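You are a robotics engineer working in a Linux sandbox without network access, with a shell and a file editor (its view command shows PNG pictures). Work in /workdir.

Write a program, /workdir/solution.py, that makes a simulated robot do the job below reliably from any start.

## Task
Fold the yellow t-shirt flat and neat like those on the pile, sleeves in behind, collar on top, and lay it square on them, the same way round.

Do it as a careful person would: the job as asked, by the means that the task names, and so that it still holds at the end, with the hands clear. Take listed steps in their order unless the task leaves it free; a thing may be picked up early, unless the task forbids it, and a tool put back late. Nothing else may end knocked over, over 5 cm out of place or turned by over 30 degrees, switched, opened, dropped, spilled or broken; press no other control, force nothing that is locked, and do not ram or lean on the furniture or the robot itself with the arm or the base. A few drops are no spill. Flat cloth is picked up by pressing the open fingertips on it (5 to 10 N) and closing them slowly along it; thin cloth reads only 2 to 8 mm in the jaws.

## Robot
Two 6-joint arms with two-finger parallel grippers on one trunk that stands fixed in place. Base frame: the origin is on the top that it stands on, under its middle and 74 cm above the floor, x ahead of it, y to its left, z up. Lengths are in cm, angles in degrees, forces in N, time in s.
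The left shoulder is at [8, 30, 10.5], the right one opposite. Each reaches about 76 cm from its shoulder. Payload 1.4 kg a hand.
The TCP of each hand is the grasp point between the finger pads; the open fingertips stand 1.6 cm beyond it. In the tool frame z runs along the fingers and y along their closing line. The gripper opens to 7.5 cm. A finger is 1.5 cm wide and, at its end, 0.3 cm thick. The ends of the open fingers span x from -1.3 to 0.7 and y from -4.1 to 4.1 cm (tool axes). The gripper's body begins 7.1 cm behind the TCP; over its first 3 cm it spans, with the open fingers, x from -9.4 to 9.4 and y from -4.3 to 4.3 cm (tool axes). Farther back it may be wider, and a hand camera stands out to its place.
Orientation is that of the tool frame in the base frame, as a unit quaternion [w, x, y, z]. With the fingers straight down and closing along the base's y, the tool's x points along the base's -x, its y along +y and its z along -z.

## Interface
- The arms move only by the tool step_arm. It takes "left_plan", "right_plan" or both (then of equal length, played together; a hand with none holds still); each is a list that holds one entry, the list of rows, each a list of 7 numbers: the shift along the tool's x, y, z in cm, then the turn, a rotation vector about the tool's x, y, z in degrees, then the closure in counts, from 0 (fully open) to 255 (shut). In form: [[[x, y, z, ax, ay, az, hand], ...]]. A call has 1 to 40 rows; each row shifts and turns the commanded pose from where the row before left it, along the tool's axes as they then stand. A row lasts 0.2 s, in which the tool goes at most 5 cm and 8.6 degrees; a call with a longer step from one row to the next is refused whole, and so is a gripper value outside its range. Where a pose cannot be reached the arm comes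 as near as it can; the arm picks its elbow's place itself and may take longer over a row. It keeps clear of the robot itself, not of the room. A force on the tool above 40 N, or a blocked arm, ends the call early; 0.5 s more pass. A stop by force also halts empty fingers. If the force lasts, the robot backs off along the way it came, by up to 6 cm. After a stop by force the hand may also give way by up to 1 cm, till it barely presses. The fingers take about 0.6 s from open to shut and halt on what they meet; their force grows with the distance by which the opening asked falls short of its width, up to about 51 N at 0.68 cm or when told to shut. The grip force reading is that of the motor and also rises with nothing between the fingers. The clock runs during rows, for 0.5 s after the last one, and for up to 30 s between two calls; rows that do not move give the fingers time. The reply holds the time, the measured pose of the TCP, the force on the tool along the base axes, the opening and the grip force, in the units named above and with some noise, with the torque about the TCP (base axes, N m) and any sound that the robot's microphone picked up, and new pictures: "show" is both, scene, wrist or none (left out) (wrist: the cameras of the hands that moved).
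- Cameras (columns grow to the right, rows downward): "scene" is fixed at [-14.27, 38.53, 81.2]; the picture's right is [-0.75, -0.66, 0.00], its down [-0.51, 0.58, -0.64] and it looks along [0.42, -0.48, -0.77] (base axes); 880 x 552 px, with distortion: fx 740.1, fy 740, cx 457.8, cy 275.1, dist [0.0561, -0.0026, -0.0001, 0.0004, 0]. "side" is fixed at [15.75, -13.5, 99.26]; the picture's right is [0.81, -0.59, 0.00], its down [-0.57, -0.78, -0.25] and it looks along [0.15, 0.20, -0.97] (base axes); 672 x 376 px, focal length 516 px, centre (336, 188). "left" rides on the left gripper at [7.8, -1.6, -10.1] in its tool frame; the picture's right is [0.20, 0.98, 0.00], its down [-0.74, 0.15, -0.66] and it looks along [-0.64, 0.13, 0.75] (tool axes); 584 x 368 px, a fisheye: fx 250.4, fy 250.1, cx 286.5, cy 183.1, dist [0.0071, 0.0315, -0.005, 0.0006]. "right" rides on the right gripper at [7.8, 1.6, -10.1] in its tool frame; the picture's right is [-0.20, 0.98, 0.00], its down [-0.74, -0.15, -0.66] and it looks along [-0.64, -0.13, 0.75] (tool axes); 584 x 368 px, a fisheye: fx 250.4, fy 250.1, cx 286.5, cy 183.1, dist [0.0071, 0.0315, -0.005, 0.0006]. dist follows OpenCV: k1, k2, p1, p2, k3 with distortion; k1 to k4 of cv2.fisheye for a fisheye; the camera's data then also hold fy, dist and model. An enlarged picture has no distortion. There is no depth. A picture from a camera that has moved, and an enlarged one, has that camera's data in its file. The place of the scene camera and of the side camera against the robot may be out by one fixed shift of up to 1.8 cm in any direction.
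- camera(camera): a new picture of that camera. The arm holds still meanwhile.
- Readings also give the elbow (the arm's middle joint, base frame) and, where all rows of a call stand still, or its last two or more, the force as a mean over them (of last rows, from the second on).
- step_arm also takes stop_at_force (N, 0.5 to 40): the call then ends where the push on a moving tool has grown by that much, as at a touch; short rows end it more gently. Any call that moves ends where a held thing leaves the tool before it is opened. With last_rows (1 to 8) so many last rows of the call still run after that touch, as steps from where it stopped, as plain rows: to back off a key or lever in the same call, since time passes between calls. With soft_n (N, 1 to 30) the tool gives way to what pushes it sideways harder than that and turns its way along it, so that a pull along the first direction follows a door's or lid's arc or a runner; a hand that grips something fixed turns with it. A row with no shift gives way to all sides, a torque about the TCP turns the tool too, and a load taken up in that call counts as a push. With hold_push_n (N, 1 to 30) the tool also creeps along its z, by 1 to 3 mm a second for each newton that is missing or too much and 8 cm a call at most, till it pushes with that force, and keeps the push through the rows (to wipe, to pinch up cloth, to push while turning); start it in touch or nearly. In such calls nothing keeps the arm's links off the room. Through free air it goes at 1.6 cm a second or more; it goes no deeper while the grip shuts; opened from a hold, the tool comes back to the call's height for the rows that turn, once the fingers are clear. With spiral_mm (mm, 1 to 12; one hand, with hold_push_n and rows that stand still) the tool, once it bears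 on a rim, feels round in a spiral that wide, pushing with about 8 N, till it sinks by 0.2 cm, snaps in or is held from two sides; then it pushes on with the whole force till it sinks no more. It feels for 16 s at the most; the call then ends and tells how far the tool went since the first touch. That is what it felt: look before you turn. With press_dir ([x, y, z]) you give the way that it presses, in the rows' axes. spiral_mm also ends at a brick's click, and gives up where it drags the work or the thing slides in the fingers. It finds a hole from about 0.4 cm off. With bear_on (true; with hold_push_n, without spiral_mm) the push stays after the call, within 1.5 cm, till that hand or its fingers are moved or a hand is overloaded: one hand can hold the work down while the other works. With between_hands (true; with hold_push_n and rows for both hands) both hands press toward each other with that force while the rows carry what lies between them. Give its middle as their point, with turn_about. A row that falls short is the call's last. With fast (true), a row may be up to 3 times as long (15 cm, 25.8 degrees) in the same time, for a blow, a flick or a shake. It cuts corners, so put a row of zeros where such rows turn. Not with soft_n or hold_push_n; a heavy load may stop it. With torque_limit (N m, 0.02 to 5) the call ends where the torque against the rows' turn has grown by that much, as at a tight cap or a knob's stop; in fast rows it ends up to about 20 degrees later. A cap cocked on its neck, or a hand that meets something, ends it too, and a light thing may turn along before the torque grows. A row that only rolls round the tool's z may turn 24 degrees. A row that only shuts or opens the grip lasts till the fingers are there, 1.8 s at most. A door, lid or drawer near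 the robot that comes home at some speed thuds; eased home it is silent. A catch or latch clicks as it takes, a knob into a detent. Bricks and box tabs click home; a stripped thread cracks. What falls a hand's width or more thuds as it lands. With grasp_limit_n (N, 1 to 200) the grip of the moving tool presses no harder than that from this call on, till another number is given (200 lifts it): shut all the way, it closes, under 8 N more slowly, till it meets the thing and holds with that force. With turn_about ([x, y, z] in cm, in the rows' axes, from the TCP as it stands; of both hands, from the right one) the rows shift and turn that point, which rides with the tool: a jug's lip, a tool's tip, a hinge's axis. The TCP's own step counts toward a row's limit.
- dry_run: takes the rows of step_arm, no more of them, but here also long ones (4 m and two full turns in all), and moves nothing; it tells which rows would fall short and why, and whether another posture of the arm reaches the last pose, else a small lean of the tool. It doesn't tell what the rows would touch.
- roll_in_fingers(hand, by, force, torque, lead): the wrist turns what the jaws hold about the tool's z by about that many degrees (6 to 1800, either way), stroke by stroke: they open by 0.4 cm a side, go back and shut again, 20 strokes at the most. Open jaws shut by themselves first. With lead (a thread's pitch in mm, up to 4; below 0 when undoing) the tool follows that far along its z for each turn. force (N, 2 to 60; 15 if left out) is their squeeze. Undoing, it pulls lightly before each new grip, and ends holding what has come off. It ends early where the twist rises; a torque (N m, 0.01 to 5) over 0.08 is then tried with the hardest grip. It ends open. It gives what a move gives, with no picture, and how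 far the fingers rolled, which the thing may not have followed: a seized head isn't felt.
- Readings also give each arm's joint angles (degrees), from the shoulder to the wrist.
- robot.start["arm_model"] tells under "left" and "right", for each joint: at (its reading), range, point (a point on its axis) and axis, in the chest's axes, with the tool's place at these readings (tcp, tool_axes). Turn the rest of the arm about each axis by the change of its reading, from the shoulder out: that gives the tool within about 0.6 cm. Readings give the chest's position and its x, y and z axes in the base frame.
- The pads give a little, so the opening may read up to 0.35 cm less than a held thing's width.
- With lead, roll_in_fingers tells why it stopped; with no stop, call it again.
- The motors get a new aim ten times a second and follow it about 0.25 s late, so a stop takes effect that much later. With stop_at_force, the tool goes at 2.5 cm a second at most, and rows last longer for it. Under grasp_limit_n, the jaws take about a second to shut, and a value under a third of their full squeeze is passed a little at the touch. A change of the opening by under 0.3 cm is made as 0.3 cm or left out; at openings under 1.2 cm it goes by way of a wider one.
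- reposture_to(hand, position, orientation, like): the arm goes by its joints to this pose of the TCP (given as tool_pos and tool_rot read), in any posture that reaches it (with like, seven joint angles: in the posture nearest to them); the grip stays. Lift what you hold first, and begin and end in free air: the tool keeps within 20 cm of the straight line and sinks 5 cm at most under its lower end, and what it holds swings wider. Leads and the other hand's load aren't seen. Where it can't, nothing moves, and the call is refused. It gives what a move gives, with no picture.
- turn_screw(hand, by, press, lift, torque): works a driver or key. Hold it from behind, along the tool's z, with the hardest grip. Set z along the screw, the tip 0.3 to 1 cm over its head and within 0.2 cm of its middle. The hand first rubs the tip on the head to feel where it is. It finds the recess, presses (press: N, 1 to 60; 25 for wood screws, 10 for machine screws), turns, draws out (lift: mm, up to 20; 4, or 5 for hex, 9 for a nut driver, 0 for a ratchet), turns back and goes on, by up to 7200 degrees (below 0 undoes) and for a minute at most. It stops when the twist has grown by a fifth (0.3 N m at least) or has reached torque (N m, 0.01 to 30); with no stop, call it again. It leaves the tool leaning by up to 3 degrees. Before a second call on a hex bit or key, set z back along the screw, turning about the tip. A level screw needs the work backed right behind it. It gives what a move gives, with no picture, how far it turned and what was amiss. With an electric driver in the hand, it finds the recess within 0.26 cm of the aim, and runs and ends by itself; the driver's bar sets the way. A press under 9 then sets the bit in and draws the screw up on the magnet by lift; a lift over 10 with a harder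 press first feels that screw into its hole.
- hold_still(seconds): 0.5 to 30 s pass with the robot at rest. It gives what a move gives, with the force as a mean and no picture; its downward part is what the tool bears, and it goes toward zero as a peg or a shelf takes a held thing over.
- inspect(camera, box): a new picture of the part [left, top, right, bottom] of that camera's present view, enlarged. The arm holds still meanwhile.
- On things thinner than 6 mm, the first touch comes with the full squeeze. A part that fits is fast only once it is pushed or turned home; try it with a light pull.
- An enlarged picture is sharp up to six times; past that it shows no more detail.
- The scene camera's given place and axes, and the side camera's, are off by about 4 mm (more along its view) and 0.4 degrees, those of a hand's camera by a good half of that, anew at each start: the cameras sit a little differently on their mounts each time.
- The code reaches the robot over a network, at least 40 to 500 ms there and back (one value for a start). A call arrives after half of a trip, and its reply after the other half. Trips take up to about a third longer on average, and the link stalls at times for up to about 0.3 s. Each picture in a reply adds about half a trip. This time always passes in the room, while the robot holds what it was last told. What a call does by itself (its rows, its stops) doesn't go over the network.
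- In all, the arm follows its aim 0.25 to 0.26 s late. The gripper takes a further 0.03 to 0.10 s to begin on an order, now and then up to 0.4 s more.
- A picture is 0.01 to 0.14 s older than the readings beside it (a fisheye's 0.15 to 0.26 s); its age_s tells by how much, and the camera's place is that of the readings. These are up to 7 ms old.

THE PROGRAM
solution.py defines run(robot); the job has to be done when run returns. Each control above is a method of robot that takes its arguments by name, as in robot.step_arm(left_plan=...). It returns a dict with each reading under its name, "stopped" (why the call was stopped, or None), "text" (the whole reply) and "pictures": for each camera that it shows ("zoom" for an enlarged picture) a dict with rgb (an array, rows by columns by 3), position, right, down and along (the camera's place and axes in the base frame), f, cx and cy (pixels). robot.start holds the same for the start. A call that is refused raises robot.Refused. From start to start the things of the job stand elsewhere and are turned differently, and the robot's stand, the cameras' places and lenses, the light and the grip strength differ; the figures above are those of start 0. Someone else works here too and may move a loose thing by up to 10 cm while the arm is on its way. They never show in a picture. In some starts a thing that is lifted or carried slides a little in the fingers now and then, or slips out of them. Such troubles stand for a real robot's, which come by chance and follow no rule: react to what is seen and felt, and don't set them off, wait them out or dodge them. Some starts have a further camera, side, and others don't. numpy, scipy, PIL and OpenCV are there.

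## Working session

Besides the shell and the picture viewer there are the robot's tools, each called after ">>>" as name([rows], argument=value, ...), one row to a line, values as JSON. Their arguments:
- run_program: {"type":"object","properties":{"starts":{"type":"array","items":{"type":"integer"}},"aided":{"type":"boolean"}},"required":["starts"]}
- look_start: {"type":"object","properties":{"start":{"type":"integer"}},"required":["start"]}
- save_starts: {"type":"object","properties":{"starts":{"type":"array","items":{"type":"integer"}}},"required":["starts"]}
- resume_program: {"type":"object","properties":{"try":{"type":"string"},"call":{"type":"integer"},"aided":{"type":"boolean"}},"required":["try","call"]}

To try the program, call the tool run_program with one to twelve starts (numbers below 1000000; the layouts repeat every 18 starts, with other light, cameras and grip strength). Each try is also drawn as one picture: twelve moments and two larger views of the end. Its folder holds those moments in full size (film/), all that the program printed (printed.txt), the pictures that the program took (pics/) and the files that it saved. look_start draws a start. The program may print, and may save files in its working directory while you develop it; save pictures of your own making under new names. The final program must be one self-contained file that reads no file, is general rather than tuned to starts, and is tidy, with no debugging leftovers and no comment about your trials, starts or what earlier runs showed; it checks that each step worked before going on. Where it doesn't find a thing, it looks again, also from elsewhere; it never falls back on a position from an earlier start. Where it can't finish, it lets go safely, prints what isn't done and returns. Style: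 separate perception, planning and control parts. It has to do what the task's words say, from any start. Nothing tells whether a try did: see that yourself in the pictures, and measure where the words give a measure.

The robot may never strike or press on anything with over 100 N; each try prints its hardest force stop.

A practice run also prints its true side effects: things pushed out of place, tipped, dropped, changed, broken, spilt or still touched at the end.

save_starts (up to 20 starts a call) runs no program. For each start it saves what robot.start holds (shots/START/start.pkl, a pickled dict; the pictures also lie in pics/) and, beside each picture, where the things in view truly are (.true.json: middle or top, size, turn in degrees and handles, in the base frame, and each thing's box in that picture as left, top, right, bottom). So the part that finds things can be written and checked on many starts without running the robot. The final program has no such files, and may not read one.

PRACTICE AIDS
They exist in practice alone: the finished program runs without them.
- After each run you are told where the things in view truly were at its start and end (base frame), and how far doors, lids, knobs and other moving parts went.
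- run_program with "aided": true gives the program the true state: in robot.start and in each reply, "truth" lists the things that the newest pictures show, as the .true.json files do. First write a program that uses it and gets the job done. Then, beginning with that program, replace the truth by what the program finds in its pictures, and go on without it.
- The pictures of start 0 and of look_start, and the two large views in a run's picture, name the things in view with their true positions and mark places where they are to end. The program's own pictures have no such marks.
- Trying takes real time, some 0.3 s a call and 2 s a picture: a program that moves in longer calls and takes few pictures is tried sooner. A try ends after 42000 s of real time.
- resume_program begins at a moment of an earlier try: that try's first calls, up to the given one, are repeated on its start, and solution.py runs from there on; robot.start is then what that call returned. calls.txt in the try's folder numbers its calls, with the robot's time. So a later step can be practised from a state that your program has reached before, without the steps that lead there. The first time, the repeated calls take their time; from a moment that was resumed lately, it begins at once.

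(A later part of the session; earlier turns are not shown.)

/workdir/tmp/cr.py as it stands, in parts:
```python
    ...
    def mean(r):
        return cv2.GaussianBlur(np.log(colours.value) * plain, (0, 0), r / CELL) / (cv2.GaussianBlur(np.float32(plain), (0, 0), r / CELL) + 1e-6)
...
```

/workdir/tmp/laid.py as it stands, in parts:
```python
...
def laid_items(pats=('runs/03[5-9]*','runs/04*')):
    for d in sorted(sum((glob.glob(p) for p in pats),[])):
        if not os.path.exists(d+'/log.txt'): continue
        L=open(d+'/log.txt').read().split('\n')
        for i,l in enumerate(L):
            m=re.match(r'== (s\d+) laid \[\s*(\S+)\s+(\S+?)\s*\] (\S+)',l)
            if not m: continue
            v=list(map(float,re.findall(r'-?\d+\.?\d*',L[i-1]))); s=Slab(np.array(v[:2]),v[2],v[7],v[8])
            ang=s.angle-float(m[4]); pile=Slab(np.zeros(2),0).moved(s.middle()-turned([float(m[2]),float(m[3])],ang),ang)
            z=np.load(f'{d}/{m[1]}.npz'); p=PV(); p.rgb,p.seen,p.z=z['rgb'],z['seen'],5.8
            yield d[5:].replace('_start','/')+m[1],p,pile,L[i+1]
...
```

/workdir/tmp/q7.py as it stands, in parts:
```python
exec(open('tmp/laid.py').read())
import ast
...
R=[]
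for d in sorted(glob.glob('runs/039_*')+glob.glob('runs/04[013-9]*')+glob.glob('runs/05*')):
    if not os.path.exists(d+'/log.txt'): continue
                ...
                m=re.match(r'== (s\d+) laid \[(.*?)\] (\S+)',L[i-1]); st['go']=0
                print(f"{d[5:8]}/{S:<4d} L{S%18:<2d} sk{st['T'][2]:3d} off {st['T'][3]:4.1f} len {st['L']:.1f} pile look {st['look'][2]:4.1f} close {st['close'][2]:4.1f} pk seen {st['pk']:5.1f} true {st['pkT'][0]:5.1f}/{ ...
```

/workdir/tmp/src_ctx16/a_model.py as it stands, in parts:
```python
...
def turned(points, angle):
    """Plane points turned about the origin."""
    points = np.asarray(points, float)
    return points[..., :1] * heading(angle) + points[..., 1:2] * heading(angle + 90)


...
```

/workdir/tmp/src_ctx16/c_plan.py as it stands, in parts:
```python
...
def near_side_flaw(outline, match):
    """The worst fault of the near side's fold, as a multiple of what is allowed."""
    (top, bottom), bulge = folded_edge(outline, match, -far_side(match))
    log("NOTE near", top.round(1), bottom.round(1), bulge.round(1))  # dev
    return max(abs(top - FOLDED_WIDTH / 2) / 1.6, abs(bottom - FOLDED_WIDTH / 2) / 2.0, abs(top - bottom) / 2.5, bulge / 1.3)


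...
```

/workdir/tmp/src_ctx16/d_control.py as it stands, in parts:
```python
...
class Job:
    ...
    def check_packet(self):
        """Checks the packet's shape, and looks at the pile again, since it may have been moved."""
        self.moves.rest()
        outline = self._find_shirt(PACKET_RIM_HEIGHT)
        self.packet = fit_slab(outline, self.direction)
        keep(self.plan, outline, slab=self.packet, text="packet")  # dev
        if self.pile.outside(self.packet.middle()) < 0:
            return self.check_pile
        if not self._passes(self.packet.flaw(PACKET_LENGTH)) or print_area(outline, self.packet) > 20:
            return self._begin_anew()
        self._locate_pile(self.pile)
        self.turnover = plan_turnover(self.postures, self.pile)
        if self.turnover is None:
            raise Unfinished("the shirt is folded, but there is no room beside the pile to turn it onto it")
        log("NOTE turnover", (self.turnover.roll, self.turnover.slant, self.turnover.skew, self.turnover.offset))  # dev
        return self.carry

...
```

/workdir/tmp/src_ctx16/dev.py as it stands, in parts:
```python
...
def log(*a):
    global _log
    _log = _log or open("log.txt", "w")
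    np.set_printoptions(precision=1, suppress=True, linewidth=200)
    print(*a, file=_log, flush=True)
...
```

```bash
cd /workdir && python tmp/res.py 047 | grep -v "stands\|shut\|down\|slab\|turnover\|slide" | cut -c1-170
```

```text
## runs/047_start109 Not done: cap.
   TRUE edges [ 1.5  0.6 -0.6 -0.2] centre [1.  0.9] neck [ 1.2 -2.3] hem [ 3.5 -3.8] [4.1 6. ] top 9.9
   NOTE edges [-0.7  0.4 -0.1  2. ] creases 7.125 flaw 0.81
   TRUE edges [ 2.1  0.1 -0.5  0.7] centre [1.1 1. ] neck [ 1.2 -2.2] hem [ 3.5 -3.8] [4.1 6. ] top 8.9
   NOTE edges [-0.7  0.4  0.1  2.2] creases 0.0 flaw 0.88
## runs/047_start112 
   TRUE edges [ 1.6 -1.4 -0.9 -1.2] centre [ 1.  -1.4] neck [ 1.4 -4.1] hem [ 4.2 -4.4] [3.2 2.7] top 11.8
   NOTE edges [-0.5 -1.8 -0.7 -0.4] creases 21.8125 flaw 1.98
   TRUE edges [ 1.5 -1.  -0.8 -0.6] centre [ 1.2 -0.8] neck [ 1.4 -3.7] hem [ 4.2 -4.3] [3.3 3.1] top 9.5
   NOTE edges [-0.5 -1.5 -0.5 -0.1] creases 12.0625 flaw 1.1
   TRUE edges [ 2.  -1.  -0.7 -0.6] centre [ 1.2 -0.7] neck [ 1.3 -3.4] hem [ 4.2 -4.2] [3.2 3.3] top 8.3
   NOTE edges [-0.3 -1.4 -0.3  0.3] creases 7.0 flaw 0.71
   TRUE edges [ 2.  -0.7 -0.7 -0.6] centre [ 1.2 -0.6] neck [ 1.4 -3.3] hem [ 4.2 -4.2] [3.2 3.3] top 8.1
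   NOTE edges [-0.4 -1.3 -0.3  0.4] creases 3.75 flaw 0.64
   TRUE edges [ 2.5 -0.2 -0.6  0.5] centre [1.3 0.1] neck [ 1.8 -1.6] hem [ 3.2 -2.3] [1.8 4.6] top 9.4
   NOTE edges [-0.  -0.6 -0.1  1.1] creases 13.5625 flaw 1.23
   TRUE edges [ 2.5 -0.2 -0.6  0.5] centre [1.3 0.1] neck [ 1.8 -1.6] hem [ 3.2 -2.3] [1.8 4.6] top 9.4
   NOTE edges [ 0.  -0.5  0.   1.1] creases 15.1875 flaw 1.38
   TRUE edges [ 2.5 -0.2 -0.6  0.5] centre [1.3 0.1] neck [ 1.8 -1.6] hem [ 3.2 -2.3] [1.8 4.6] top 9.4
   NOTE edges [-0.  -0.6 -0.   1.1] creases 5.75 flaw 0.57
## runs/047_start113 Not done: cap.
   PILE [-0.3  1.6] -1.0
   TRUE edges [ 2.2 -1.4  1.  -0.2] centre [ 1.8 -1.2] neck [ 2.6 -6.1] hem [ 5.1 -6.5] [3.4 2.2] top 8.1
   NOTE edges [ 0.3 -3.4  1.8 -0. ] creases 5.8125 flaw 1.35
   TRUE edges [ 2.2 -1.4  1.  -0.2] centre [ 1.8 -1.2] neck [ 2.6 -6.1] hem [ 5.1 -6.5] [3.4 2.2] top 8.1
   NOTE edges [ 0.2 -3.4  1.6 -0. ] creases 7.625 flaw 1.37
   TRUE edges [ 2.1 -1.4  1.  -0.1] centre [ 1.8 -1.2] neck [ 2.6 -6.1] hem [ 5.  -6.5] [3.4 2.2] top 7.8
   NOTE edges [ 0.3 -3.4  1.6  0.1] creases 5.9375 flaw 1.36
   TROUBLE a hand holds no cloth
   TROUBLE a pose was out of reach
   TROUBLE a hand holds only one layer
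## runs/047_start114 
   PILE [-0.1  1.5] -2.0
   PILE [-0.   1.6] -2.0
   TRUE edges [ 1.6 -1.9 -0.5 -1.9] centre [ 1.  -2.6] neck [ 2.  -3.2] hem [ 1.5 -9. ] [1.7 0.4] top 9.8
   NOTE edges [ 0.2 -3.3 -0.6 -1.1] creases 18.25 flaw 1.66
   TRUE edges [ 1.6 -1.9 -0.5 -1.9] centre [ 1.1 -2.5] neck [ 1.9 -3.1] hem [ 1.5 -9. ] [1.6 0.4] top 8.5
   NOTE edges [-0.  -3.1 -0.4 -0.8] creases 10.0 flaw 1.26
   TRUE edges [ 1.6 -1.9 -0.5 -1.9] centre [ 1.1 -2.5] neck [ 1.9 -3.1] hem [ 1.5 -9. ] [1.6 0.4] top 8.5
   NOTE edges [-0.  -3.1 -0.4 -0.8] creases 8.5625 flaw 1.23
   TRUE edges [ 1.6 -1.8 -0.5 -1.9] centre [ 1.1 -2.4] neck [ 1.9 -3.1] hem [ 1.5 -9. ] [1.6 0.4] top 8.4
   NOTE edges [-0.  -3.1 -0.4 -0.8] creases 8.4375 flaw 1.23
   TRUE edges [ 0.   0.  -0.8  0.9] centre [1.1 0.1] neck [ 0.9 -0.4] hem [ 3.9 -1. ] [4.2 5.8] top 12.3
   NOTE edges [-1.  -0.9 -0.1  1.4] creases 32.375 flaw 2.94
   TRUE edges [ 0.6  0.1 -0.8  0.8] centre [1.5 0.6] neck [0.9 0. ] hem [ 3.9 -1. ] [4.4 6. ] top 9.2
   NOTE edges [-1.2 -0.5  0.5  1.8] creases 23.375 flaw 2.12
   TRUE edges [ 0.6  0.1 -0.8  0.8] centre [1.5 0.6] neck [0.9 0. ] hem [ 3.9 -1. ] [4.4 6. ] top 9.2
   NOTE edges [-1.1 -0.6  0.5  1.7] creases 21.0 flaw 1.91
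   TRUE edges [ 0.6  0.1 -0.6  1. ] centre [1.5 0.7] neck [1.  0.2] hem [ 3.9 -1. ] [4.4 6. ] top 8.7
   NOTE edges [-1.1 -0.5  0.6  1.7] creases 20.0 flaw 1.82
   TRUE edges [ 0.5  0.2 -0.3  1.2] centre [1.6 0.9] neck [0.9 0.5] hem [ 3.9 -1. ] [4.4 6. ] top 8.0
   NOTE edges [-1.  -0.6  0.8  1.6] creases 6.25 flaw 0.66
## runs/047_start116 Not done: cap.
   TRUE edges [ 2.2 -1.7 -0.8 -0.6] centre [ 0.8 -1. ] neck [ 1.6 -3.4] hem [ 2.8 -7.8] [3.7 2. ] top 8.9
   NOTE edges [-0.5 -2.4 -0.6  0.7] creases 10.0 flaw 0.98
   TRUE edges [ 2.2 -1.7 -0.8 -0.6] centre [ 0.8 -1. ] neck [ 1.6 -3.4] hem [ 2.8 -7.8] [3.7 2. ] top 8.9
   NOTE edges [-0.6 -2.4 -0.7  0.6] creases 4.25 flaw 0.96
   TROUBLE a hand holds only one layer
   TROUBLE a hand holds no cloth
## runs/047_start118 
   TRUE edges [1.4 0.5 0.4 3.7] centre [1.1 2.2] neck [ 1.9 -1.3] hem [ 2.7 -2.5] [2.3 4.8] top 7.6
   NOTE edges [-0.3 -0.2  1.   4. ] creases 3.6875 flaw 1.6
   TROUBLE a pose was out of reach
   TRUE edges [ 2.3 -0.5  0.4  0.3] centre [1.9 0.2] neck [ 1.5 -2.5] hem [ 4.  -5.7] [5.6 3.9] top 8.7
   NOTE edges [-0.7 -2.1  1.5  1. ] creases 16.75 flaw 1.52
   TRUE edges [ 2.3 -0.5  0.4  0.2] centre [1.9 0.2] neck [ 1.5 -2.4] hem [ 4.  -5.7] [5.5 3.9] top 8.1
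   NOTE edges [-0.8 -1.9  1.5  1.3] creases 6.25 flaw 0.77
## runs/047_start120 
   TRUE edges [-0.6 -0.9 -0.3  0. ] centre [ 1.  -0.2] neck [ 0.8 -1.2] hem [ 4.5 -4.3] [3.6 3.9] top 9.0
   NOTE edges [-1.7 -1.5  0.5  0.8] creases 25.0 flaw 2.27
   TRUE edges [-0.6 -0.7 -0.3  0.2] centre [ 1.  -0.1] neck [ 0.8 -1.2] hem [ 4.5 -4.3] [3.6 4. ] top 8.4
   NOTE edges [-1.7 -1.4  0.4  1. ] creases 11.6875 flaw 1.06
   TRUE edges [-0.6 -0.6 -0.3  0.3] centre [ 1.  -0.1] neck [ 0.9 -1. ] hem [ 4.5 -4.3] [3.6 4. ] top 8.2
   NOTE edges [-1.7 -1.3  0.5  1. ] creases 8.125 flaw 0.74
   TRUE edges [-0.6 -0.5 -0.2  0.3] centre [1.1 0.2] neck [ 0.9 -0.6] hem [ 4.5 -4.3] [3.6 4.1] top 7.8
   NOTE edges [-1.8 -1.1  0.8  1. ] creases 3.5625 flaw 0.72
   TRUE edges [ 2.  -0.4 -0.  -1.2] centre [ 1.9 -0.6] neck [ 1.1 -0.1] hem [ 5.7 -3.1] [5.3 4.1] top 8.0
   NOTE edges [-0.9 -1.7  2.   0.7] creases 8.5 flaw 0.79
   TRUE edges [ 2.  -0.4 -0.  -1.2] centre [ 1.9 -0.6] neck [ 1.1 -0.1] hem [ 5.7 -3.1] [5.3 4.1] top 8.0
   NOTE edges [-0.9 -1.6  2.   0.7] creases 5.625 flaw 0.84
   TRUE edges [ 2.1 -0.3  0.2 -1.2] centre [ 1.9 -0.5] neck [1. 0.] hem [ 5.7 -3. ] [5.3 4.1] top 7.7
   NOTE edges [-0.9 -1.6  1.9  0.7] creases 2.5 flaw 0.84
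## runs/047_start123 Not done: cap.
   TRUE edges [-1.7 -1.   0.4 -0.7] centre [ 2.  -0.7] neck [ 0.5 -0.9] hem [ 5.1 -3.2] [7.9 4.6] top 10.3
   NOTE edges [-2.3 -1.3  2.7  1. ] creases 8.5 flaw 1.09
   TRUE edges [-1.7 -1.   0.4 -0.7] centre [ 2.  -0.7] neck [ 0.5 -0.9] hem [ 5.1 -3.2] [7.9 4.6] top 10.3
   NOTE edges [-2.2 -1.6  2.7  0.9] creases 9.375 flaw 1.09
   TRUE edges [-1.7 -1.   0.4 -0.7] centre [ 2.  -0.7] neck [ 0.5 -0.9] hem [ 5.1 -3.2] [7.9 4.6] top 10.3
   NOTE edges [-2.2 -1.6  2.5  0.9] creases 8.125 flaw 1.11
   TRUE edges [-1.6 -1.   1.  -0.4] centre [ 2.1 -0.5] neck [ 0.5 -0.6] hem [ 5.1 -3.2] [7.9 4.6] top 9.4
   NOTE edges [-2.1 -1.5  2.8  0.9] creases 6.375 flaw 1.13
   TROUBLE a hand holds only one layer
   TRUE edges [ 0.  -1.6 -1.1  0.9] centre [ 1.4 -1.4] neck [ 0.9 -0.8] hem [ 4.3 -4.1] [6.4 5.1] top 11.4
   NOTE edges [-1.6 -2.3  0.6  1. ] creases 32.875 flaw 2.99
   TRUE edges [ 0.  -1.5 -0.9 -0.2] centre [ 1.7 -1. ] neck [ 0.8 -0.4] hem [ 4.3 -4.1] [6.4 5.1] top 10.8
   NOTE edges [-1.7 -2.3  0.7  0.8] creases 16.0 flaw 1.45
   TRUE edges [ 0.  -1.5 -0.9 -0.2] centre [ 1.7 -1. ] neck [ 0.8 -0.4] hem [ 4.3 -4.1] [6.4 5.1] top 10.8
   NOTE edges [-1.7 -2.3  0.4  0.8] creases 11.0625 flaw 1.01
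## runs/047_start124 Not done: cap.
   TRUE edges [ 1.5 -1.9 -2.2  1. ] centre [-0.  -0.9] neck [ 0.8 -2.4] hem [ 1.  -4.6] [1.1 5.1] top 9.5
   NOTE edges [-1.4 -2.4 -1.5  1. ] creases 12.3125 flaw 1.12
   TRUE edges [ 1.5 -1.7 -1.5  1.1] centre [ 0.1 -0.8] neck [ 0.8 -2.4] hem [ 1.  -4.5] [1.1 5.1] top 7.8
   NOTE edges [-0.8 -1.9 -0.8  1.4] creases 3.0625 flaw 0.94
   TROUBLE a hand holds no cloth
   TRUE edges [ 1.7 -1.3 -0.7  0.5] centre [ 1.1 -1.3] neck [ 0.6 -2.2] hem [ 3.4 -4.7] [3.9 4.2] top 8.7
   NOTE edges [-1.1 -3.2  0.2  0.1] creases 15.9375 flaw 1.45
   TRUE edges [ 1.7 -1.3 -0.7  0.5] centre [ 1.1 -1.3] neck [ 0.6 -2.2] hem [ 3.4 -4.7] [3.9 4.2] top 8.7
   NOTE edges [-0.9 -2.8  0.5  0.4] creases 8.5 flaw 1.13
   TRUE edges [ 1.7 -1.3 -0.7  0.5] centre [ 1.1 -1.3] neck [ 0.6 -2.2] hem [ 3.4 -4.7] [3.9 4.2] top 8.7
   NOTE edges [-1.  -2.9  0.5  0.4] creases 4.0 flaw 1.16
## runs/047_start125 Not done: cap.
   TRUE edges [ 3.   0.6 -0.4  1.7] centre [1.3 1.5] neck [ 2.1 -2. ] hem [ 3.9 -4.6] [3.7 6.7] top 9.7
   NOTE edges [0.4 0.2 0.2 3.2] creases 10.6875 flaw 1.28
   TRUE edges [ 3.   0.6 -0.4  1.7] centre [1.3 1.5] neck [ 2.1 -2. ] hem [ 3.9 -4.6] [3.7 6.7] top 9.7
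   NOTE edges [0.3 0.5 0.2 3.4] creases 6.125 flaw 1.35
   TRUE edges [ 3.   0.6 -0.4  1.7] centre [1.3 1.5] neck [ 2.1 -2. ] hem [ 3.9 -4.6] [3.7 6.7] top 9.7
   NOTE edges [0.2 0.5 0.2 3.4] creases 7.875 flaw 1.35
   TRUE edges [ 3.   0.6 -0.4  1.7] centre [1.3 1.5] neck [ 2.1 -2. ] hem [ 3.9 -4.6] [3.7 6.7] top 9.7
   NOTE edges [0.2 0.7 0.2 3.5] creases 2.875 flaw 1.38
   TROUBLE a hand holds no cloth
   TROUBLE a hand holds no cloth
   TROUBLE a hand holds only one layer
## runs/047_start139 
   TRUE edges [ 1.6  0.2 -1.   0.3] centre [1.1 0.2] neck [2.5 0.2] hem [ 1.6 -3.1] [3.4 3.3] top 8.2
   NOTE edges [ 0.2 -0.6 -0.8  1.1] creases 5.5 flaw 0.53
   TRUE edges [ 1.6  0.2 -1.   0.3] centre [1.2 0.3] neck [2.4 0.2] hem [ 1.6 -3.1] [3.4 3.4] top 7.9
   NOTE edges [ 0.4 -0.6 -0.5  1.2] creases 0.875 flaw 0.48
   TROUBLE a hand holds only one layer
   TROUBLE a hand holds only one layer
   PILE [-0.1  0. ] 0.0
   TRUE edges [ 0.9  1.4 -0.1  0.9] centre [1.  0.6] neck [ 0.4 -0.5] hem [ 4.1 -3.9] [5.5 7. ] top 11.0
   NOTE edges [-1.7  0.7  0.2  2.4] creases 28.75 flaw 2.61
   TRUE edges [ 0.9  1.4 -0.1  0.6] centre [1.2 0.9] neck [ 0.4 -0.5] hem [ 4.1 -3.9] [5.5 7. ] top 9.4
   NOTE edges [-1.5  1.1  0.2  2.2] creases 20.1875 flaw 1.84
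   TRUE edges [0.9 1.5 0.1 0.8] centre [1.3 1.1] neck [ 0.3 -0.4] hem [ 4.1 -3.9] [5.5 7. ] top 9.2
   NOTE edges [-1.4  1.3  0.1  2. ] creases 9.25 flaw 0.84
   TRUE edges [0.9 1.6 0.2 0.5] centre [1.4 1.3] neck [ 0.4 -0.3] hem [ 4.1 -3.9] [5.5 7.1] top 9.0
   NOTE edges [-1.5  1.4  0.2  2. ] creases 11.5 flaw 1.05
   TRUE edges [1.  1.8 0.3 0.9] centre [1.6 1.4] neck [ 0.4 -0.2] hem [ 4.2 -3.9] [5.5 7.1] top 8.3
   NOTE edges [-1.4  1.6  0.4  2. ] creases 4.625 flaw 0.81
## runs/047_start140 Not done: cap.
   PILE [-0.2  1. ] 2.0
   TRUE edges [ 3.5 -1.2 -0.3 -0.3] centre [ 1.2 -0.7] neck [ 1.8 -1.2] hem [ 2.9 -6.4] [2.7 3.4] top 9.1
   NOTE edges [-0.3 -1.9  0.4  0.3] creases 21.5 flaw 1.95
   TRUE edges [ 3.6 -1.1 -0.3 -0.3] centre [ 1.3 -0.7] neck [ 1.8 -1.1] hem [ 2.9 -6.4] [2.8 3.5] top 8.5
   NOTE edges [ 0.1 -1.9  0.4  0.2] creases 6.75 flaw 0.77
   TRUE edges [ 3.5 -1.  -0.3 -0.2] centre [ 1.3 -0.7] neck [ 1.9 -1.1] hem [ 2.9 -6.3] [2.8 3.5] top 8.3
   NOTE edges [ 0.3 -1.9  0.5  0.2] creases 5.3125 flaw 0.76
   TROUBLE a hand holds no cloth
```

View /workdir/tmp/a.jpg

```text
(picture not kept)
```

```bash
cd /workdir && cat > tmp/q8.py <<'E'
exec(open('tmp/laid.py').read())
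import ast
R=[]
for d in sorted(glob.glob('runs/039_*')+glob.glob('runs/04[03-9]*')+glob.glob('runs/05*')):
    if not os.path.exists(d+'/log.txt'): continue
    L=open(d+'/log.txt').read().split('\n'); S=int(d.split('start')[1].split('_')[0]); st={}
    if S%18 in (7,9): continue
    def shear(P,angle):
        q=turned(P[:,:2],-angle); return q[:2,1].mean()-q[4,1], q[:2,0].mean()-q[4,0]
    for i,l in enumerate(L):
        if l.startswith('      truth ['): P=np.array(eval(l[12:l.index(' neck')])+[eval(l[l.index('neck')+5:l.index(' open')])])
        m=re.match(r'\s+slab \[.*?\] (\S+) (packet|close|laid|strip).* (\S+)x(\S+) tp(\S+) sk(\S+) ov\S+ f\S+ c(\S+)',l)
        if m:
            v=[*shear(P,float(m[1])),*map(float,m.groups()[2:])]
            if m[2]=='strip': st={'dir':np.sign(float(m[1])),'strip':v}
            if m[2]=='packet': st.setdefault('pk',v)
            if m[2]=='close': st['cl']=v
            if m[2]=='laid':
                st.setdefault('l0',v); nxt=[x for x in L[i:] if x.startswith('STEP')]
                if 'cl' in st and 'dir' in st and (not nxt or 'check_pile' not in nxt[0]):
                    r=[st['dir'],st['strip'][0],st['pk'][0],st['cl'][0],st['l0'][0],v[0],st['strip'][6],st['pk'][6],v[6],st['pk'][4],v[4],st['pk'][3],v[3],st['pk'][2],v[2],st['pk'][1],v[1]]
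                    R.append(r); print(f'{d[5:8]}/{S:<4d}',' '.join(f'{x:5.1f}' for x in r)); st={}
R=np.array(R); print('         ',' '.join(f'{x:>5s}' for x in 'dir shS shP shC shL0 shL cS cP cL tpP tpL wP wL lP lL hemP hemL'.split()))
for n,k in (('all',R[:,0]!=0),('+',R[:,0]>0),('-',R[:,0]<0)): print(f'{n:8s}',' '.join(f'{x:5.1f}' for x in R[k].mean(0)))
print('sd      ',' '.join(f'{x:5.1f}' for x in R.std(0)))
E
python tmp/q8.py
```

```text
039/55     1.0   0.2  -0.2  -0.2   0.6   0.6  -0.6  -0.2  -1.8  -1.5  -1.7  19.8  21.0  21.8  22.5   2.4   2.0
040/72    -1.0  -0.5  -1.2  -1.1   1.9   1.9   1.0   0.8  -1.6  -1.5  -2.3  19.9  20.5  21.5  21.6   2.1   1.5
040/74     1.0   1.9   1.0   1.0   0.6   0.6  -1.2  -0.6  -1.2   0.4  -0.0  18.3  20.2  22.1  22.8   2.5   2.6
040/75     1.0   0.1  -0.3  -0.4   1.3   1.3  -0.8  -0.8   0.2   0.0   0.5  19.1  21.8  21.9  22.8   3.2   2.7
040/77    -1.0  -0.9  -1.1  -1.5   3.4   3.4   0.8   0.4  -2.8  -1.7  -3.3  18.7  19.5  21.8  22.2   3.0   3.3
040/83     1.0   0.8   0.5   0.5  -0.0  -0.0  -0.6  -0.8  -0.2  -2.3  -0.7  19.1  21.1  21.1  23.1   2.0   2.0
043/121    1.0   0.7   0.2   0.3   0.1   0.1  -0.4  -1.2   0.8  -0.1  -0.2  19.7  20.8  20.7  21.3   0.1   0.0
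043/122    1.0   1.6   1.8   1.9  -1.4  -1.5   0.0  -0.2   0.4  -0.5  -0.3  18.5  20.0  21.4  23.0   1.4   1.6
043/130   -1.0  -1.2  -1.6  -1.6   2.8   2.8   0.6   0.4  -1.2  -0.9  -1.1  18.7  20.2  21.5  21.1   1.0   1.1
046/89    -1.0  -1.6  -1.7  -1.8   3.5   3.3   1.2   1.0  -0.8   0.2   0.0  20.1  20.3  21.4  22.9   1.6   1.5
046/96     1.0   0.9   0.9   0.9  -0.3  -0.3   0.0   0.0  -0.2  -0.0   0.0  19.2  21.2  20.9  22.7   0.9   0.6
047/109   -1.0  -1.7  -1.5  -1.6   3.1   3.0   1.4   0.8  -2.0  -0.1  -0.8  19.0  19.7  22.3  23.1   2.9   3.0
047/112   -1.0  -1.5  -1.5  -1.3   3.3   2.8   1.2   0.8  -1.8   1.5  -1.2  19.0  19.4  21.7  22.6   2.4   2.3
047/112   -1.0  -0.9  -1.1  -1.1   2.7   2.7   0.4   0.8  -1.6   0.0  -1.1  18.9  20.0  21.5  22.6   0.9   0.7
047/113   -1.0  -1.8  -1.3  -1.4   3.5   3.5   1.6   0.8  -2.6  -1.1  -2.0  19.5  20.6  21.4  22.8   2.3   2.4
047/114    1.0   1.5   1.7   1.8  -1.1  -1.2   0.2  -0.2  -0.4   0.1  -2.1  19.9  20.6  20.9  22.2  -0.4  -0.5
047/114   -1.0  -2.1  -1.7  -1.8   3.0   2.3   1.2   1.0  -1.6   1.1   2.3  18.5  19.3  22.8  23.7   3.3   3.1
047/116   -1.0  -0.4  -0.2  -0.1   0.4   0.4   0.6   0.6  -1.2  -1.3  -1.2  20.0  21.0  21.5  22.2   2.9   1.7
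047/118   -1.0  -1.8  -0.9  -1.0   2.2   2.2   1.0   1.0  -1.4  -0.2   0.0  19.0  19.5  21.7  23.5   0.8   1.1
047/118    1.0   1.3   0.1  -0.0   1.2   1.1  -0.4   0.0  -1.8  -0.8  -0.2  18.8  20.8  22.0  24.2   3.6   3.4
047/120    1.0   1.4   0.7   0.5   0.7   0.2  -1.2  -0.8  -0.6   0.9  -1.9  18.7  20.3  22.4  24.6   3.1   3.1
047/120    1.0   1.4   0.7   0.5   0.6   0.5  -1.0  -0.8   0.0   1.3  -1.3  18.6  20.2  22.9  25.0   4.3   4.5
047/123   -1.0  -1.9  -1.0  -0.6   2.9   2.6   1.2   0.4  -2.4   0.7   0.7  18.4  18.5  23.3  25.0   5.7   5.5
047/123   -1.0  -1.7  -0.7  -0.3   1.2   1.8   1.0   0.0  -1.8   0.1  -0.1  19.3  19.7  23.1  23.3   4.2   4.2
047/124   -1.0  -0.8  -1.7  -1.7   2.7   2.7   1.0   1.0  -2.0  -0.3  -2.7  19.5  21.2  20.8  22.0   0.2  -0.1
047/124    1.0  -0.0  -0.8  -0.7   2.2   2.2   0.6   0.6  -2.0   0.0  -3.0  19.7  21.4  22.4  23.8   3.1   2.8
047/125   -1.0  -0.8  -0.8  -0.9   2.9   2.9   1.8   0.6  -1.6   0.1  -0.4  19.5  19.8  21.5  22.8   1.5   1.9
047/139    1.0  -0.8   0.3   0.4  -0.1  -0.1  -0.2   0.4   0.8  -0.4   0.5  19.0  20.1  20.7  21.7  -0.2   0.1
047/139   -1.0  -0.6  -0.2  -0.6   1.4   1.8   1.0   0.2  -1.2  -0.9   0.1  17.8  19.0  23.2  24.4   4.0   4.4
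047/140    1.0   1.0   0.6   0.8  -0.4  -0.4  -0.8  -1.0   0.0  -0.5  -1.5  18.2  20.2  21.2  22.6   1.3   1.0
            dir   shS   shP   shC  shL0   shL    cS    cP    cL   tpP   tpL    wP    wL    lP    lL  hemP  hemL
all       -0.1  -0.3  -0.4  -0.4   1.5   1.4   0.4   0.2  -1.1  -0.3  -0.8  19.1  20.3  21.8  22.9   2.2   2.1
+          1.0   0.9   0.5   0.5   0.3   0.2  -0.5  -0.4  -0.4  -0.2  -0.8  19.0  20.7  21.6  23.0   1.9   1.9
-         -1.0  -1.3  -1.1  -1.1   2.6   2.5   1.1   0.7  -1.7  -0.3  -0.8  19.1  19.9  21.9  22.9   2.4   2.4
sd         1.0   1.2   1.0   1.0   1.4   1.4   0.9   0.7   1.0   0.9   1.2   0.6   0.7   0.7   1.0   1.4   1.4
```

```bash
cd /workdir && cat > tmp/q9.py <<'E'
exec(open('tmp/laid.py').read())
import ast
R=[];N=[]
for d in sorted(glob.glob('runs/039_*')+glob.glob('runs/04[03-9]*')+glob.glob('runs/05*')):
    if not os.path.exists(d+'/log.txt'): continue
    L=open(d+'/log.txt').read().split('\n'); S=int(d.split('start')[1].split('_')[0]); st={}
    for i,l in enumerate(L):
        if l.startswith('NOTE near'): near=list(map(float,l.split()[2:])); N.append(near)
        m=re.match(r'\s+slab \[.*?\] (\S+) (packet|close|laid|strip).* (\S+)x(\S+) tp(\S+) sk(\S+) ov\S+ f\S+ c(\S+)',l)
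        if m:
            v=list(map(float,m.groups()[2:]))
            if m[2]=='strip' and near: st={'dir':np.sign(float(m[1])),'strip':v,'near':near}; near=None
            if m[2]=='laid' and S%18 not in (7,9):
                nxt=[x for x in L[i:] if x.startswith('STEP')]
                if 'dir' in st and (not nxt or 'check_pile' not in nxt[0]):
                    t=L[i+2]; T=ast.literal_eval(t[t.index('{'):]); own=np.array(ast.literal_eval(t[11:t.index('{')]))
                    P=[x for x in L[:i] if x.startswith('      truth [')][-1]; neck=np.array(eval(P[P.index('neck')+5:P.index(' open')]))
                    C=turned(np.array(T['corners'])[:,:2]-neck[:2],-float(m[1]))
                    r=[st['dir'],*st['near'][:2],st['strip'][1],st['strip'][4]*-st['dir'],v[0],v[1],v[4],*np.ptp(C,axis=0),-(C[:,1].max()+C[:,1].min())/2]
                    R.append(r); print(f'{d[5:8]}/{S:<4d}',' '.join(f'{x:5.1f}' for x in r),{k:v for k,v in T.items() if k not in('corners','centre')}); st={}
R=np.array(R); print('         ',' '.join(f'{x:>5s}' for x in 'dir n0 n1 wS cfar lL wL cL lT wT cT'.split()))
for n,k in (('all',R[:,0]!=0),('+',R[:,0]>0),('-',R[:,0]<0)): print(f'{n:8s}',' '.join(f'{x:5.1f}' for x in R[k].mean(0)))
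print('sd      ',' '.join(f'{x:5.1f}' for x in R.std(0)))
N=np.array(N); print(len(N),np.percentile(N,[10,25,50,75,90],axis=0))
E
python tmp/q9.py | cut -c1-200
```

```text
039/55     1.0  10.6   9.3  19.5   0.8  22.5  21.0  -1.8  19.3  20.1  -0.6 {'top_z': 8.5, 'lies_open': 0.29}
040/72    -1.0  11.1   9.4  19.4   1.2  21.6  20.5  -1.6  19.2  20.2  -1.7 {'top_z': 9.0, 'lies_open': 0.28}
040/74     1.0   9.1   9.9  18.0   1.2  22.8  20.2  -1.2  18.8  19.9  -0.4 {'top_z': 8.6, 'lies_open': 0.29}
040/75     1.0  10.0   8.4  18.6   1.8  22.8  21.8   0.2  19.9  20.5   0.2 {'top_z': 8.6, 'lies_open': 0.3}
040/77    -1.0   9.3   9.4  18.3   0.6  22.2  19.5  -2.8  21.1  20.0  -2.6 {'top_z': 8.1, 'lies_open': 0.28}
040/83     1.0  10.6   9.2  18.8   0.8  23.1  21.1  -0.2  19.1  19.0   0.3 {'top_z': 9.6, 'lies_open': 0.28}
043/121    1.0   9.8   9.4  18.6   0.6  21.3  20.8   0.8  19.7  19.6  -0.0 {'top_z': 8.6, 'lies_open': 0.28}
043/122    1.0   9.1   9.6  18.0   0.6  23.0  20.0   0.4  20.2  19.6   0.5 {'top_z': 8.2, 'lies_open': 0.28}
043/130   -1.0   9.8   9.8  18.4   0.8  21.1  20.2  -1.2  20.1  19.5  -1.9 {'top_z': 8.6, 'lies_open': 0.28}
046/89    -1.0  10.0  10.2  19.0   1.0  22.9  20.3  -0.8  19.9  19.2  -1.8 {'top_z': 7.5, 'lies_open': 0.28}
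046/96     1.0   9.2  10.0  18.9  -0.0  22.7  21.2  -0.2  18.7  20.0  -0.3 {'top_z': 8.1, 'lies_open': 0.29}
047/109   -1.0   9.9  10.1  18.2   1.8  23.1  19.7  -2.0  20.9  18.3  -1.9 {'top_z': 8.9, 'lies_open': 0.28}
047/112   -1.0  10.1   9.6  18.3   1.4  22.6  19.4  -1.8  20.2  19.0  -2.6 {'top_z': 8.1, 'lies_open': 0.27}
047/112   -1.0   9.6  10.1  18.4   0.6  22.6  20.0  -1.6  19.8  19.6  -1.7 {'top_z': 9.4, 'lies_open': 0.28}
047/113   -1.0  10.7  10.6  18.6   1.6  22.8  20.6  -2.6  21.7  19.8  -3.3 {'top_z': 7.8, 'lies_open': 0.28}
047/114    1.0  10.3  11.2  19.4   0.2  22.2  20.6  -0.4  20.7  19.5  -0.8 {'top_z': 8.4, 'lies_open': 0.29}
047/114   -1.0   9.5  11.3  18.4   1.4  23.7  19.3  -1.6  20.8  18.8  -1.3 {'top_z': 8.0, 'lies_open': 0.28}
047/116   -1.0  10.8   9.8  19.6   1.0  22.2  21.0  -1.2  19.9  19.6  -1.4 {'top_z': 8.9, 'lies_open': 0.29}
047/118   -1.0  10.4   9.7  18.2   1.2  23.5  19.5  -1.4  20.4  20.4  -1.3 {'top_z': 7.6, 'lies_open': 0.28}
047/118    1.0   9.5   9.3  18.2   0.4  24.2  20.8  -1.8  21.2  18.3  -0.4 {'top_z': 8.1, 'lies_open': 0.3}
047/120    1.0   9.8  10.4  18.2   1.4  24.6  20.3  -0.6  22.2  18.2   0.5 {'top_z': 7.8, 'lies_open': 0.29}
047/120    1.0   9.8  10.2  18.2   1.0  25.0  20.2   0.0  21.0  18.1   0.7 {'top_z': 7.7, 'lies_open': 0.3}
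047/123   -1.0   9.3   9.7  17.7   1.4  25.0  18.5  -2.4  23.7  16.9  -3.6 {'top_z': 9.4, 'lies_open': 0.28}
047/123   -1.0   9.6  10.7  18.6   1.0  23.3  19.7  -1.8  22.3  17.4  -2.3 {'top_z': 10.8, 'lies_open': 0.27}
047/124   -1.0  10.3  10.3  19.3   1.2  22.0  21.2  -2.0  20.4  21.6  -2.2 {'top_z': 7.8, 'lies_open': 0.29}
047/124    1.0   9.5   9.4  19.4  -0.6  23.8  21.4  -2.0  20.1  20.9  -1.9 {'top_z': 8.7, 'lies_open': 0.3}
047/125   -1.0  10.0   9.8  18.6   2.0  22.8  19.8  -1.6  19.7  19.4  -2.8 {'top_z': 9.7, 'lies_open': 0.27}
047/139    1.0   9.5   8.6  18.4   0.2  21.7  20.1   0.8  20.3  19.0  -0.3 {'top_z': 7.9, 'lies_open': 0.27}
047/139   -1.0   9.4   9.2  17.8   0.8  24.4  19.0  -1.2  22.2  17.9  -1.5 {'top_z': 8.3, 'lies_open': 0.29}
047/140    1.0   9.1   9.9  18.0   0.8  22.6  20.2   0.0  20.0  19.9  -0.1 {'top_z': 8.3, 'lies_open': 0.27}
            dir    n0    n1    wS  cfar    lL    wL    cL    lT    wT    cT
all       -0.1   9.9   9.8  18.6   0.9  22.9  20.3  -1.1  20.4  19.3  -1.2
+          1.0   9.7   9.6  18.6   0.7  23.0  20.7  -0.4  20.1  19.5  -0.2
-         -1.0  10.0  10.0  18.6   1.2  22.9  19.9  -1.7  20.8  19.2  -2.1
sd         1.0   0.5   0.6   0.5   0.6   1.0   0.7   1.0   1.1   1.0   1.2
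144 [[ 8.7  8.8  0.2]
 [ 9.4  9.3  0.2]
 [10.   9.7  0.3]
 [10.6 10.1  0.3]
 [10.9 10.7  0.4]]
```

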